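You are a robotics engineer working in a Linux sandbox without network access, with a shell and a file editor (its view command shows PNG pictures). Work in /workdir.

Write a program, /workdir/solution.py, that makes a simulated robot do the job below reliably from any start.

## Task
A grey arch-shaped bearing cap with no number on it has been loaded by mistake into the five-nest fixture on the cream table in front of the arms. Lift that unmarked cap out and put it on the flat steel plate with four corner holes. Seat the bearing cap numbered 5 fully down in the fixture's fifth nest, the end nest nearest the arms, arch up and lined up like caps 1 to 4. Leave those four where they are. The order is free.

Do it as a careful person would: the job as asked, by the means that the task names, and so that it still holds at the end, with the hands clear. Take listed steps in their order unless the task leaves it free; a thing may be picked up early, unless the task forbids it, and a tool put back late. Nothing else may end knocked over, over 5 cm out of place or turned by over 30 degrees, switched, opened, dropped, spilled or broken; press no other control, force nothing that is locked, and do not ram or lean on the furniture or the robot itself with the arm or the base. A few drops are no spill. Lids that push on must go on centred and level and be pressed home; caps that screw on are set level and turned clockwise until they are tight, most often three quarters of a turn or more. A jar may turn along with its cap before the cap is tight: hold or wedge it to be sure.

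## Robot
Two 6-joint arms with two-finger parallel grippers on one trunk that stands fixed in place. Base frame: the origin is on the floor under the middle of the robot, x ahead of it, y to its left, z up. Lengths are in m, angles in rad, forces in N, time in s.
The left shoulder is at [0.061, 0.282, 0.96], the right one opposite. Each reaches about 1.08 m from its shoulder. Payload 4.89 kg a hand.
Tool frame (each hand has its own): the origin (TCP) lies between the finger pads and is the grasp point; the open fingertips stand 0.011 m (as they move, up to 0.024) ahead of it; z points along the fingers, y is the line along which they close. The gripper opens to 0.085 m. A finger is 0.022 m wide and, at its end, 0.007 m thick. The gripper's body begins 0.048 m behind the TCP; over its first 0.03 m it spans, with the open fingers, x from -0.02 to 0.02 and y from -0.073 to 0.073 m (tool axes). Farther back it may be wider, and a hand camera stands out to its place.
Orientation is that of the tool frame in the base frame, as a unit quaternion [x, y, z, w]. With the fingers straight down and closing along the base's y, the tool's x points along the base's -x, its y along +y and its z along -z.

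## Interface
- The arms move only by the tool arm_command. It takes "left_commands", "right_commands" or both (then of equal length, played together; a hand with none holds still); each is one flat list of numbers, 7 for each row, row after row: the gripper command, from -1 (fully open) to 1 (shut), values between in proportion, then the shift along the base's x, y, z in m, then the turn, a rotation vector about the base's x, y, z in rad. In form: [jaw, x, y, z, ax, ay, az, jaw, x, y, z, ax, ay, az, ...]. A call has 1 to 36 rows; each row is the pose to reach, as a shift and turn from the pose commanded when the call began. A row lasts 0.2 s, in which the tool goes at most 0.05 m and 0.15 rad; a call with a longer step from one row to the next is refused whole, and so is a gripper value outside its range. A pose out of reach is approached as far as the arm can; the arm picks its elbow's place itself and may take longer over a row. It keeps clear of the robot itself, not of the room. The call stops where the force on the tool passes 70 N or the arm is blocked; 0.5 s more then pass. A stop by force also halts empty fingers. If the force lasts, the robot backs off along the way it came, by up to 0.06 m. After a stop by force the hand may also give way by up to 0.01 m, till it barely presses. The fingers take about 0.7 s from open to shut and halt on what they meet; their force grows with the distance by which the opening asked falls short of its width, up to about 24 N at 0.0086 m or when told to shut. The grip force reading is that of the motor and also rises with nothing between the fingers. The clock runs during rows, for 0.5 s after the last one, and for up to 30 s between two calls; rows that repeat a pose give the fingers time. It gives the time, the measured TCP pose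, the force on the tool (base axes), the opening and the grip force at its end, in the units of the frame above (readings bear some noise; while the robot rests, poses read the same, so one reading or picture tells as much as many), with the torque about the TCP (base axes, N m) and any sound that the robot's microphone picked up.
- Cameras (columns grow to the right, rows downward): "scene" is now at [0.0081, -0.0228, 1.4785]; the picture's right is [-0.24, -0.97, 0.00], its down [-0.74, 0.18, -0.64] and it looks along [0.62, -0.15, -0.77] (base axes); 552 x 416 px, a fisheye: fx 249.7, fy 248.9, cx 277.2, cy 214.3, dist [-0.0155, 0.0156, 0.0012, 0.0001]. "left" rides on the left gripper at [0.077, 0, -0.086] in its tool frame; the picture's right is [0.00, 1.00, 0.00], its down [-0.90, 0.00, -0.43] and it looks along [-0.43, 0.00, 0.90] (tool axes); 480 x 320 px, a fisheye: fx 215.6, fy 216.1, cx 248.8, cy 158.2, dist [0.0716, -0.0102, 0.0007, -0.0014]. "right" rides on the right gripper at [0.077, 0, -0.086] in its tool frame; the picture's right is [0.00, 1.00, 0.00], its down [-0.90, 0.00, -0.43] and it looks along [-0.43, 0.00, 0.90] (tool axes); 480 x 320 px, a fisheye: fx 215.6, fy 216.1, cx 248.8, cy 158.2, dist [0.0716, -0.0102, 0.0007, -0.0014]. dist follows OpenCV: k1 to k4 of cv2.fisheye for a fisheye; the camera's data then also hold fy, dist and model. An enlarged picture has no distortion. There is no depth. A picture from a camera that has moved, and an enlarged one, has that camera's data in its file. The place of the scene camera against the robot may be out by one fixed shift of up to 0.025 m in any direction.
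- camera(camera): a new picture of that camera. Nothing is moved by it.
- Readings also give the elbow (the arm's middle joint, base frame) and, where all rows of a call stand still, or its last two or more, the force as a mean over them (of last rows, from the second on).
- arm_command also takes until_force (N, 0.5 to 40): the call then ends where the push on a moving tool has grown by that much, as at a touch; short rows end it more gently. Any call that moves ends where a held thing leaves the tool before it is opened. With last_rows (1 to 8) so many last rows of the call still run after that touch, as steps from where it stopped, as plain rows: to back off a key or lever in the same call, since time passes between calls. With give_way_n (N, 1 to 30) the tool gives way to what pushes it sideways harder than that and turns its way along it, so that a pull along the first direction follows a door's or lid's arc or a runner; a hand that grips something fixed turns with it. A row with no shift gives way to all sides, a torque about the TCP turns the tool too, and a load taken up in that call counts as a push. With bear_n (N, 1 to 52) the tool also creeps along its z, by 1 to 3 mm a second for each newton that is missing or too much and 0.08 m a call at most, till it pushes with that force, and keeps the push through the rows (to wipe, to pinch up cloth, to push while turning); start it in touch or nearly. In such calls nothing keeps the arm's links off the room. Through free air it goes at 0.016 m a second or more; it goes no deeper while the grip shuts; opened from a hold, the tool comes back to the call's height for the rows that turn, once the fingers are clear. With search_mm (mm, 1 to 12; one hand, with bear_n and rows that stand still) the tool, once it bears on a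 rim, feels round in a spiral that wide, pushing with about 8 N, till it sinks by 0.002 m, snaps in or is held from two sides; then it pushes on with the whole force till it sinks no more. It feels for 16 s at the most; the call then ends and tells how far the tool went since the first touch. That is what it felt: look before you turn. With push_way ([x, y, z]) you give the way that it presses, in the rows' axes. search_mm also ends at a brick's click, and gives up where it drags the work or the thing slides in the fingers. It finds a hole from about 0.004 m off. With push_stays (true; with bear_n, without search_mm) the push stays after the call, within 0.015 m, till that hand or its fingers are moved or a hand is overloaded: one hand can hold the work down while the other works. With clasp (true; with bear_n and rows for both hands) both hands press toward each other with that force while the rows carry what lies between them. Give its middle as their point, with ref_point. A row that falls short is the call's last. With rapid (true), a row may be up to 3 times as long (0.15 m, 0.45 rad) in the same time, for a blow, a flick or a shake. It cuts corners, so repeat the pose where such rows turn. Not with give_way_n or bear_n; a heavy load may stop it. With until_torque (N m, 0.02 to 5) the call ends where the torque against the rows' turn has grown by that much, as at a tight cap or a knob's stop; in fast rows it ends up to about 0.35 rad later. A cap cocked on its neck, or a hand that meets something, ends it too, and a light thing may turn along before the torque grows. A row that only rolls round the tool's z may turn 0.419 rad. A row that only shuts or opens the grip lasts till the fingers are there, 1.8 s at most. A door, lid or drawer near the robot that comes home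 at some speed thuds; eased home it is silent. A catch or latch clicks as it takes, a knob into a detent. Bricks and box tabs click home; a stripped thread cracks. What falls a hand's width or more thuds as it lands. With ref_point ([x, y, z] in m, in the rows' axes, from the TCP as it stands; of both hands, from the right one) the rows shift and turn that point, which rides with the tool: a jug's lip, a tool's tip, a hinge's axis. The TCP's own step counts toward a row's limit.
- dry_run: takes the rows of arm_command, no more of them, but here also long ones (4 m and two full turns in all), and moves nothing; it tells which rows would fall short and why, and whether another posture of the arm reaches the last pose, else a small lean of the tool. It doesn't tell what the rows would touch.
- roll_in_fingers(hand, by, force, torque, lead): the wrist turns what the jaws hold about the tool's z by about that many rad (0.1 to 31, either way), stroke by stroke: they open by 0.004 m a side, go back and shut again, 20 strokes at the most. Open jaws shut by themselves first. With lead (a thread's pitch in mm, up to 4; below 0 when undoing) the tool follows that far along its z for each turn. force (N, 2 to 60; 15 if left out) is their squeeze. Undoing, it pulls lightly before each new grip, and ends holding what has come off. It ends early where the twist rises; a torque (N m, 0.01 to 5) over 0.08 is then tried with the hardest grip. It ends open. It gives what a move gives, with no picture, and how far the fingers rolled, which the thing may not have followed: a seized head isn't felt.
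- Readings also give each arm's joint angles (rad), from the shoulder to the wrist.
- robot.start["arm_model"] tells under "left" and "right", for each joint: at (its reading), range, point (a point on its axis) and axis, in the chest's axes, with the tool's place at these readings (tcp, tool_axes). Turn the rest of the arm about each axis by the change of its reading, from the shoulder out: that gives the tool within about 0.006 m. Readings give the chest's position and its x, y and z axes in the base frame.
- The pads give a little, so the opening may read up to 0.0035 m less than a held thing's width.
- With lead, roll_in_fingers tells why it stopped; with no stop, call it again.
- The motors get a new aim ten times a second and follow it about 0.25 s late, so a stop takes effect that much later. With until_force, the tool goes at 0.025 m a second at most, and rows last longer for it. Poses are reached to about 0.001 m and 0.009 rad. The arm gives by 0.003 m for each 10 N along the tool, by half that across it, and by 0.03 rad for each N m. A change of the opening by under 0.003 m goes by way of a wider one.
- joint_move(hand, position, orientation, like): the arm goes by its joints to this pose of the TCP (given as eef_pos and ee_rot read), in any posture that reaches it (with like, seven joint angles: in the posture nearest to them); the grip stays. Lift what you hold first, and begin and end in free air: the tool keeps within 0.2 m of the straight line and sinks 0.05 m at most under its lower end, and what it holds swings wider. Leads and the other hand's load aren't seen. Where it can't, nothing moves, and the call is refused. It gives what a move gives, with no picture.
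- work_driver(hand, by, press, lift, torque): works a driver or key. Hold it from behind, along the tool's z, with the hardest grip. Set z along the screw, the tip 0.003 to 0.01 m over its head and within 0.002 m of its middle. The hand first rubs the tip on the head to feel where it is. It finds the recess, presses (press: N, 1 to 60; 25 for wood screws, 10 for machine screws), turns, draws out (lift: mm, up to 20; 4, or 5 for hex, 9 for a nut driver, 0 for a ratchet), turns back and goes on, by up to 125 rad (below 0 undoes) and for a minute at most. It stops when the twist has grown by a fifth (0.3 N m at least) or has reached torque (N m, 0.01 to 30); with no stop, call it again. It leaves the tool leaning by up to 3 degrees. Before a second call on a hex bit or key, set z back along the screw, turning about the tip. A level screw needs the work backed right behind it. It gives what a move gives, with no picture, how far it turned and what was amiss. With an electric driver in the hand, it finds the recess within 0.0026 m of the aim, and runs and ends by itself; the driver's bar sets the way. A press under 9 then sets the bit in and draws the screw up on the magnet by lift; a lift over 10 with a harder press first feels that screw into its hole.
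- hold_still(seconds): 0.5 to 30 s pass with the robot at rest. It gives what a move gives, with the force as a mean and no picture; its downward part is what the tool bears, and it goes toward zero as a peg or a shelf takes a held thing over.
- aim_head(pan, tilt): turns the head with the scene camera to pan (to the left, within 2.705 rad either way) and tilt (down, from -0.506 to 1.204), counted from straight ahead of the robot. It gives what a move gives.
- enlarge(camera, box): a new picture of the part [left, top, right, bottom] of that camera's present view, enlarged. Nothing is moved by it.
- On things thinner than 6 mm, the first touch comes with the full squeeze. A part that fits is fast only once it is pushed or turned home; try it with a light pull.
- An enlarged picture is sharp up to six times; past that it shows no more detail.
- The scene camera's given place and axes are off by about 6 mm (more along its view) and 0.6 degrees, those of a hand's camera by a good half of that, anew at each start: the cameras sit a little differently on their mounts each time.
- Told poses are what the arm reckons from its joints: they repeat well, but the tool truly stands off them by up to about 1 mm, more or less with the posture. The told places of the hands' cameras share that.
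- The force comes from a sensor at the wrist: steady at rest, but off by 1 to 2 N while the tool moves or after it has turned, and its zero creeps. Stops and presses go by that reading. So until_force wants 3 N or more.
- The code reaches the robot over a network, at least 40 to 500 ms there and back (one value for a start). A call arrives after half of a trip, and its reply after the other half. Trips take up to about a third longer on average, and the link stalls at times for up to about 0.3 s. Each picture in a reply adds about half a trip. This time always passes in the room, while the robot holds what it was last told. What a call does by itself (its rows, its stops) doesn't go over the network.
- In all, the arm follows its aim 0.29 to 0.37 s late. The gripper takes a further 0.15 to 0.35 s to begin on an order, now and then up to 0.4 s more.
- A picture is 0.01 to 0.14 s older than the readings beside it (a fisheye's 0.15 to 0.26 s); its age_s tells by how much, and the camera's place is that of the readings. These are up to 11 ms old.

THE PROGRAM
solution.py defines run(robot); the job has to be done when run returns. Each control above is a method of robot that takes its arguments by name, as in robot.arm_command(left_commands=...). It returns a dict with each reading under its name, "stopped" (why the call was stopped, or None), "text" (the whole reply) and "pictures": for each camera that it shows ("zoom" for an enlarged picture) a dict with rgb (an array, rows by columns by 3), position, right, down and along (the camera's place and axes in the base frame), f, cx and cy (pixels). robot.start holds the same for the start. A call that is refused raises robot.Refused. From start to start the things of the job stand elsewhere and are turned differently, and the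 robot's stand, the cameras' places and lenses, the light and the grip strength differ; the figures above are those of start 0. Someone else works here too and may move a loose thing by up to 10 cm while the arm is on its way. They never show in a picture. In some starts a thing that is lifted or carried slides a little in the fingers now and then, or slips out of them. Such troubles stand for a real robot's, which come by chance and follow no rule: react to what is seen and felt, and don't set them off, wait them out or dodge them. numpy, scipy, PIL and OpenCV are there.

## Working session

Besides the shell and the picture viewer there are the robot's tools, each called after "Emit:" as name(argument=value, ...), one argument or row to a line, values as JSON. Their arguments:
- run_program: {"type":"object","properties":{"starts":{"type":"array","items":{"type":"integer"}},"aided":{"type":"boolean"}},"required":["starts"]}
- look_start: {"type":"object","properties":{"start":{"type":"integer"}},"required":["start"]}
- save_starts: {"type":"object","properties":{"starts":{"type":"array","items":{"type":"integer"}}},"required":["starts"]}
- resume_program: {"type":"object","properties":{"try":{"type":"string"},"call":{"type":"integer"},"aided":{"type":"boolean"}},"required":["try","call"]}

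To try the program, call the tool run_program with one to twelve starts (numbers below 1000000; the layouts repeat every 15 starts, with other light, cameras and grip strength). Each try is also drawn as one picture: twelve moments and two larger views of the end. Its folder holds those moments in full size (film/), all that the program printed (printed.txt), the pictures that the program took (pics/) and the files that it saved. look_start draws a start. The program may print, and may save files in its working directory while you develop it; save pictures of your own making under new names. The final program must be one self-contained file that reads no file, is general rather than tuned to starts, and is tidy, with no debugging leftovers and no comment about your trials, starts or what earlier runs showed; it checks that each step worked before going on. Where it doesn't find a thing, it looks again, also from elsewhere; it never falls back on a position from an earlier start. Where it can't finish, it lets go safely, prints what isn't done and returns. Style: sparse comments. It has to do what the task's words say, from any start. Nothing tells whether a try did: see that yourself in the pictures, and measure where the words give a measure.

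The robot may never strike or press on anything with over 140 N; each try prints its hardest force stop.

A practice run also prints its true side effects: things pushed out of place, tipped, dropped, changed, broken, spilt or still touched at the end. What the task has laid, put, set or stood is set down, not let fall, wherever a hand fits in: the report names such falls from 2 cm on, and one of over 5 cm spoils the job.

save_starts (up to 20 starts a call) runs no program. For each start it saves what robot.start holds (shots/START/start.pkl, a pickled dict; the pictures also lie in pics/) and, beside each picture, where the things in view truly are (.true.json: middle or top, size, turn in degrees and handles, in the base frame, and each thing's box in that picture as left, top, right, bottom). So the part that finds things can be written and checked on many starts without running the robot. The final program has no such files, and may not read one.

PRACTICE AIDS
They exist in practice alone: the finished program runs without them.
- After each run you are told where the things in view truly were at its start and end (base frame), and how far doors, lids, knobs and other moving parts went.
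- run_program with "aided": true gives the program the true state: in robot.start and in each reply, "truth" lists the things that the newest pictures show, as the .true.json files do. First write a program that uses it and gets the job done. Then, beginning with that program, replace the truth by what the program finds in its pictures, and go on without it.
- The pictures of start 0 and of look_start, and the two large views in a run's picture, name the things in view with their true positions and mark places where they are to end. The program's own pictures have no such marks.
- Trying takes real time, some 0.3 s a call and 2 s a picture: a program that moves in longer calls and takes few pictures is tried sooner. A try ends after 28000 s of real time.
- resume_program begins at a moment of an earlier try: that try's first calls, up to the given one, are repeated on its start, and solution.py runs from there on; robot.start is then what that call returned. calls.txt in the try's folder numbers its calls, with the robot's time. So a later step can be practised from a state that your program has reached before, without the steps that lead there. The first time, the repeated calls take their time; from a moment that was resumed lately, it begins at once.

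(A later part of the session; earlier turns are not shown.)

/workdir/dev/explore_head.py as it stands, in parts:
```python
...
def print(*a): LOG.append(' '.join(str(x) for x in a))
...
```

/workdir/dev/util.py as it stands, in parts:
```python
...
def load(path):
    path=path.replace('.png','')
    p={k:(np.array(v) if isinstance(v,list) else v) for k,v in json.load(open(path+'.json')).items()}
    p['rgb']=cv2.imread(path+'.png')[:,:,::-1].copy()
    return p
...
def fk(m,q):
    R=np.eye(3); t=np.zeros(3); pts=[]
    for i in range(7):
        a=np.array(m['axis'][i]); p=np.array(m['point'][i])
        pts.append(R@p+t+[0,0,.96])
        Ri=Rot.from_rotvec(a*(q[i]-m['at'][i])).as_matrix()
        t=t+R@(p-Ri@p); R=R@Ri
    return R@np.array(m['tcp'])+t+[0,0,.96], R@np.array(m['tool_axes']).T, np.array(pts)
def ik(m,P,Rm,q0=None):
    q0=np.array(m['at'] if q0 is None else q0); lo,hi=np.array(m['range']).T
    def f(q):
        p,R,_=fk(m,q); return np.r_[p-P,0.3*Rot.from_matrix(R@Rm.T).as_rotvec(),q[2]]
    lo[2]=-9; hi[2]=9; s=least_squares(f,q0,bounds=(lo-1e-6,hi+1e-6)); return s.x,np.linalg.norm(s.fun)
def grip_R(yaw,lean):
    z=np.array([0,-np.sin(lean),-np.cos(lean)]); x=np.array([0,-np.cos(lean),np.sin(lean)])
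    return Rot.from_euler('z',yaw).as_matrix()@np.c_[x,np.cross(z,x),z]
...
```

```bash
cd /workdir/dev; python3 - <<'EOF'
from util import *
np.set_printoptions(precision=4,suppress=True,linewidth=160)
s=pickle.load(open('../shots/0/start.pkl','rb'))
print([k for k in s])
m=s['arm_model']['left']
for k,v in m.items(): print(k,np.array(v))
print({k:v for k,v in s.items() if 'chest' in k or 'head' in k})
for P,l in (([.8875,.12,1.002],25.5),([.83,.12,.955],0),([.83,.0,.955],0),([.80,-.05,.955],0),([.83,.12,.955],12),([.83,.25,.955],0),([.78,.12,1.1],0),([.8,.12,1.08],0),([.83,.12,1.05],0),([.74,-.15,1.1],25.5),([.74,-.25,1.1],25.5)):
    R=grip_R(0,np.radians(l)); q,e=ik(m,np.array(P),R,[0,.7,0,.6,1.3,1.57,1.5]); print(P,l,round(e,4),q); 
q,e=ik(m,np.array([.8875,.12,1.002]),grip_R(0,np.radians(25.5)),[0,.7,0,.6,1.3,1.57,1.5]); print(fk(m,q)[2])
EOF
ls ../runs/005_start4/film; python3 -c "
import json
L=json.load(open('/workdir/runs/005_start4/log.json'))
for l in L[:16]:
    if 'left_eef_pos' in l: print(l['left_eef_pos'],l['left_joint angles'],l['left_elbow'])"
```

```text
['stopped', 'text', 'time_s', 'left_eef_pos', 'left_ee_rot', 'left_force', 'left_ft_torque', 'left_width', 'left_grasp_force', 'left_joint angles', 'left_elbow', 'right_eef_pos', 'right_ee_rot', 'right_force', 'right_ft_torque', 'right_width', 'right_grasp_force', 'right_joint angles', 'right_elbow', 'chest position', 'chest axes', 'head pan, tilt', 'pictures', 'arm_model']
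at [-0.0058 -0.3166  0.      1.4141  1.0964  1.5715 -0.0054]
range [[-2.9671  2.9671]
 [-1.6581  1.9548]
 [ 0.      0.    ]
 [ 0.0349  2.8623]
 [-1.1519  4.7648]
 [-2.9671  2.9671]
 [-3.0543  3.0543]]
point [[ 0.06    0.42    0.    ]
 [ 0.0608  0.282   0.    ]
 [ 0.0608  0.282   0.    ]
 [-0.0722  0.4122  0.4039]
 [ 0.2767  0.4142  0.5825]
 [ 0.2774  0.2872  0.5825]
 [ 0.3773  0.2879  0.4824]]
axis [[ 0.      0.     -1.    ]
 [-0.0057  1.      0.    ]
 [ 0.      0.      0.    ]
 [-0.0057  1.      0.    ]
 [ 0.0057 -1.      0.    ]
 [ 1.      0.0057 -0.0012]
 [ 0.0012 -0.0007  1.    ]]
slides [False False False False False False False]
tcp [0.3771 0.288  0.3404]
tool_axes [[-1.     -0.0003  0.0012]
 [-0.0003  1.      0.0007]
 [-0.0012  0.0007 -1.    ]]
{'chest position': [-0.0001, -0.0, 0.96], 'chest axes': [[1.0, -0.0004, 0.0], [0.0004, 1.0, 0.0], [0.0, 0.0, 1.0]], 'head pan, tilt': [-0.237, 0.873]}
[0.8875, 0.12, 1.002] 25.5 0.0 [ 0.0741  0.9593 -0.      0.5782  1.5729  1.127   1.6529]
[0.83, 0.12, 0.955] 0 0.0 [ 0.2086  0.8711 -0.      0.7932  1.6644  1.5708  1.7794]
[0.83, 0.0, 0.955] 0 0.0 [ 0.3459  1.0904 -0.      0.3763  1.4669  1.5708  1.9167]
[0.8, -0.05, 0.955] 0 0.0 [0.4123 1.0875 0.     0.3821 1.4697 1.5708 1.9832]
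[0.83, 0.12, 0.955] 12 0.0 [0.1472 0.8212 0.     0.9054 1.758  1.3636 1.7213]
[0.83, 0.25, 0.955] 0 0.0 [ 0.0465  0.7565 -0.      0.9989  1.7556  1.5708  1.6173]
[0.78, 0.12, 1.1] 0 0.0 [ 0.2221  0.7242 -0.      0.6832  1.4075  1.5708  1.7929]
[0.8, 0.12, 1.08] 0 0.0 [0.2165 0.7833 0.     0.6313 1.4147 1.5708 1.7873]
[0.83, 0.12, 1.05] 0 0.0 [0.2086 0.883  0.     0.528  1.4112 1.5708 1.7794]
[0.74, -0.15, 1.1] 25.5 0.0 [0.4372 0.8875 0.     0.5025 1.5895 1.1702 2.0487]
[0.74, -0.25, 1.1] 25.5 0.0221 [0.5371 1.1519 0.     0.0349 1.4769 1.1837 2.173 ]
[[0.06   0.42   0.96  ]
 [0.0498 0.2824 0.96  ]
 [0.0498 0.2824 0.96  ]
 [0.4066 0.3872 1.2039]
 [0.7972 0.3582 1.2169]
 [0.7878 0.2316 1.2169]
 [0.8875 0.1812 1.1302]]
00_0s.png
01_6s.png
02_12s.png
03_19s.png
04_24s.png
05_35s.png
06_41s.png
07_56s.png
08_62s.png
09_67s.png
10_80s.png
11_80s.png
[0.4419, 0.3442, 1.2763] [-0.155, -0.234, 0.0, 1.426, 1.192, 1.571, -0.155] [-0.0361, 0.398, 1.373]
[0.4203, 0.3295, 1.2206] [-0.422, -0.344, 0.0, 1.663, 1.126, 1.164, 1.108] [-0.0678, 0.355, 1.36]
[0.4203, 0.3296, 1.2206] [-0.422, -0.344, 0.0, 1.663, 1.126, 1.164, 1.108] [-0.0678, 0.355, 1.36]
[0.76, 0.1504, 1.199] [0.045, 0.565, 0.0, 0.756, 1.339, 1.127, 1.618] [0.287, 0.403, 1.3191]
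[0.8594, 0.1698, 1.1106] [0.016, 0.855, 0.0, 0.482, 1.342, 1.131, 1.585] [0.381, 0.4078, 1.2389]
[0.8872, 0.1705, 1.0599] [0.012, 0.932, 0.0, 0.476, 1.419, 1.124, 1.59] [0.401, 0.409, 1.214]
[0.8872, 0.17, 1.0024] [0.014, 0.911, 0.0, 0.663, 1.588, 1.124, 1.592] [0.396, 0.408, 1.2211]
[0.887, 0.1699, 1.0027] [0.014, 0.911, 0.0, 0.661, 1.585, 1.124, 1.592] [0.396, 0.408, 1.2198]
[0.8877, 0.1694, 1.0641] [0.014, 0.953, 0.0, 0.421, 1.374, 1.124, 1.583] [0.4062, 0.4078, 1.2061]
```

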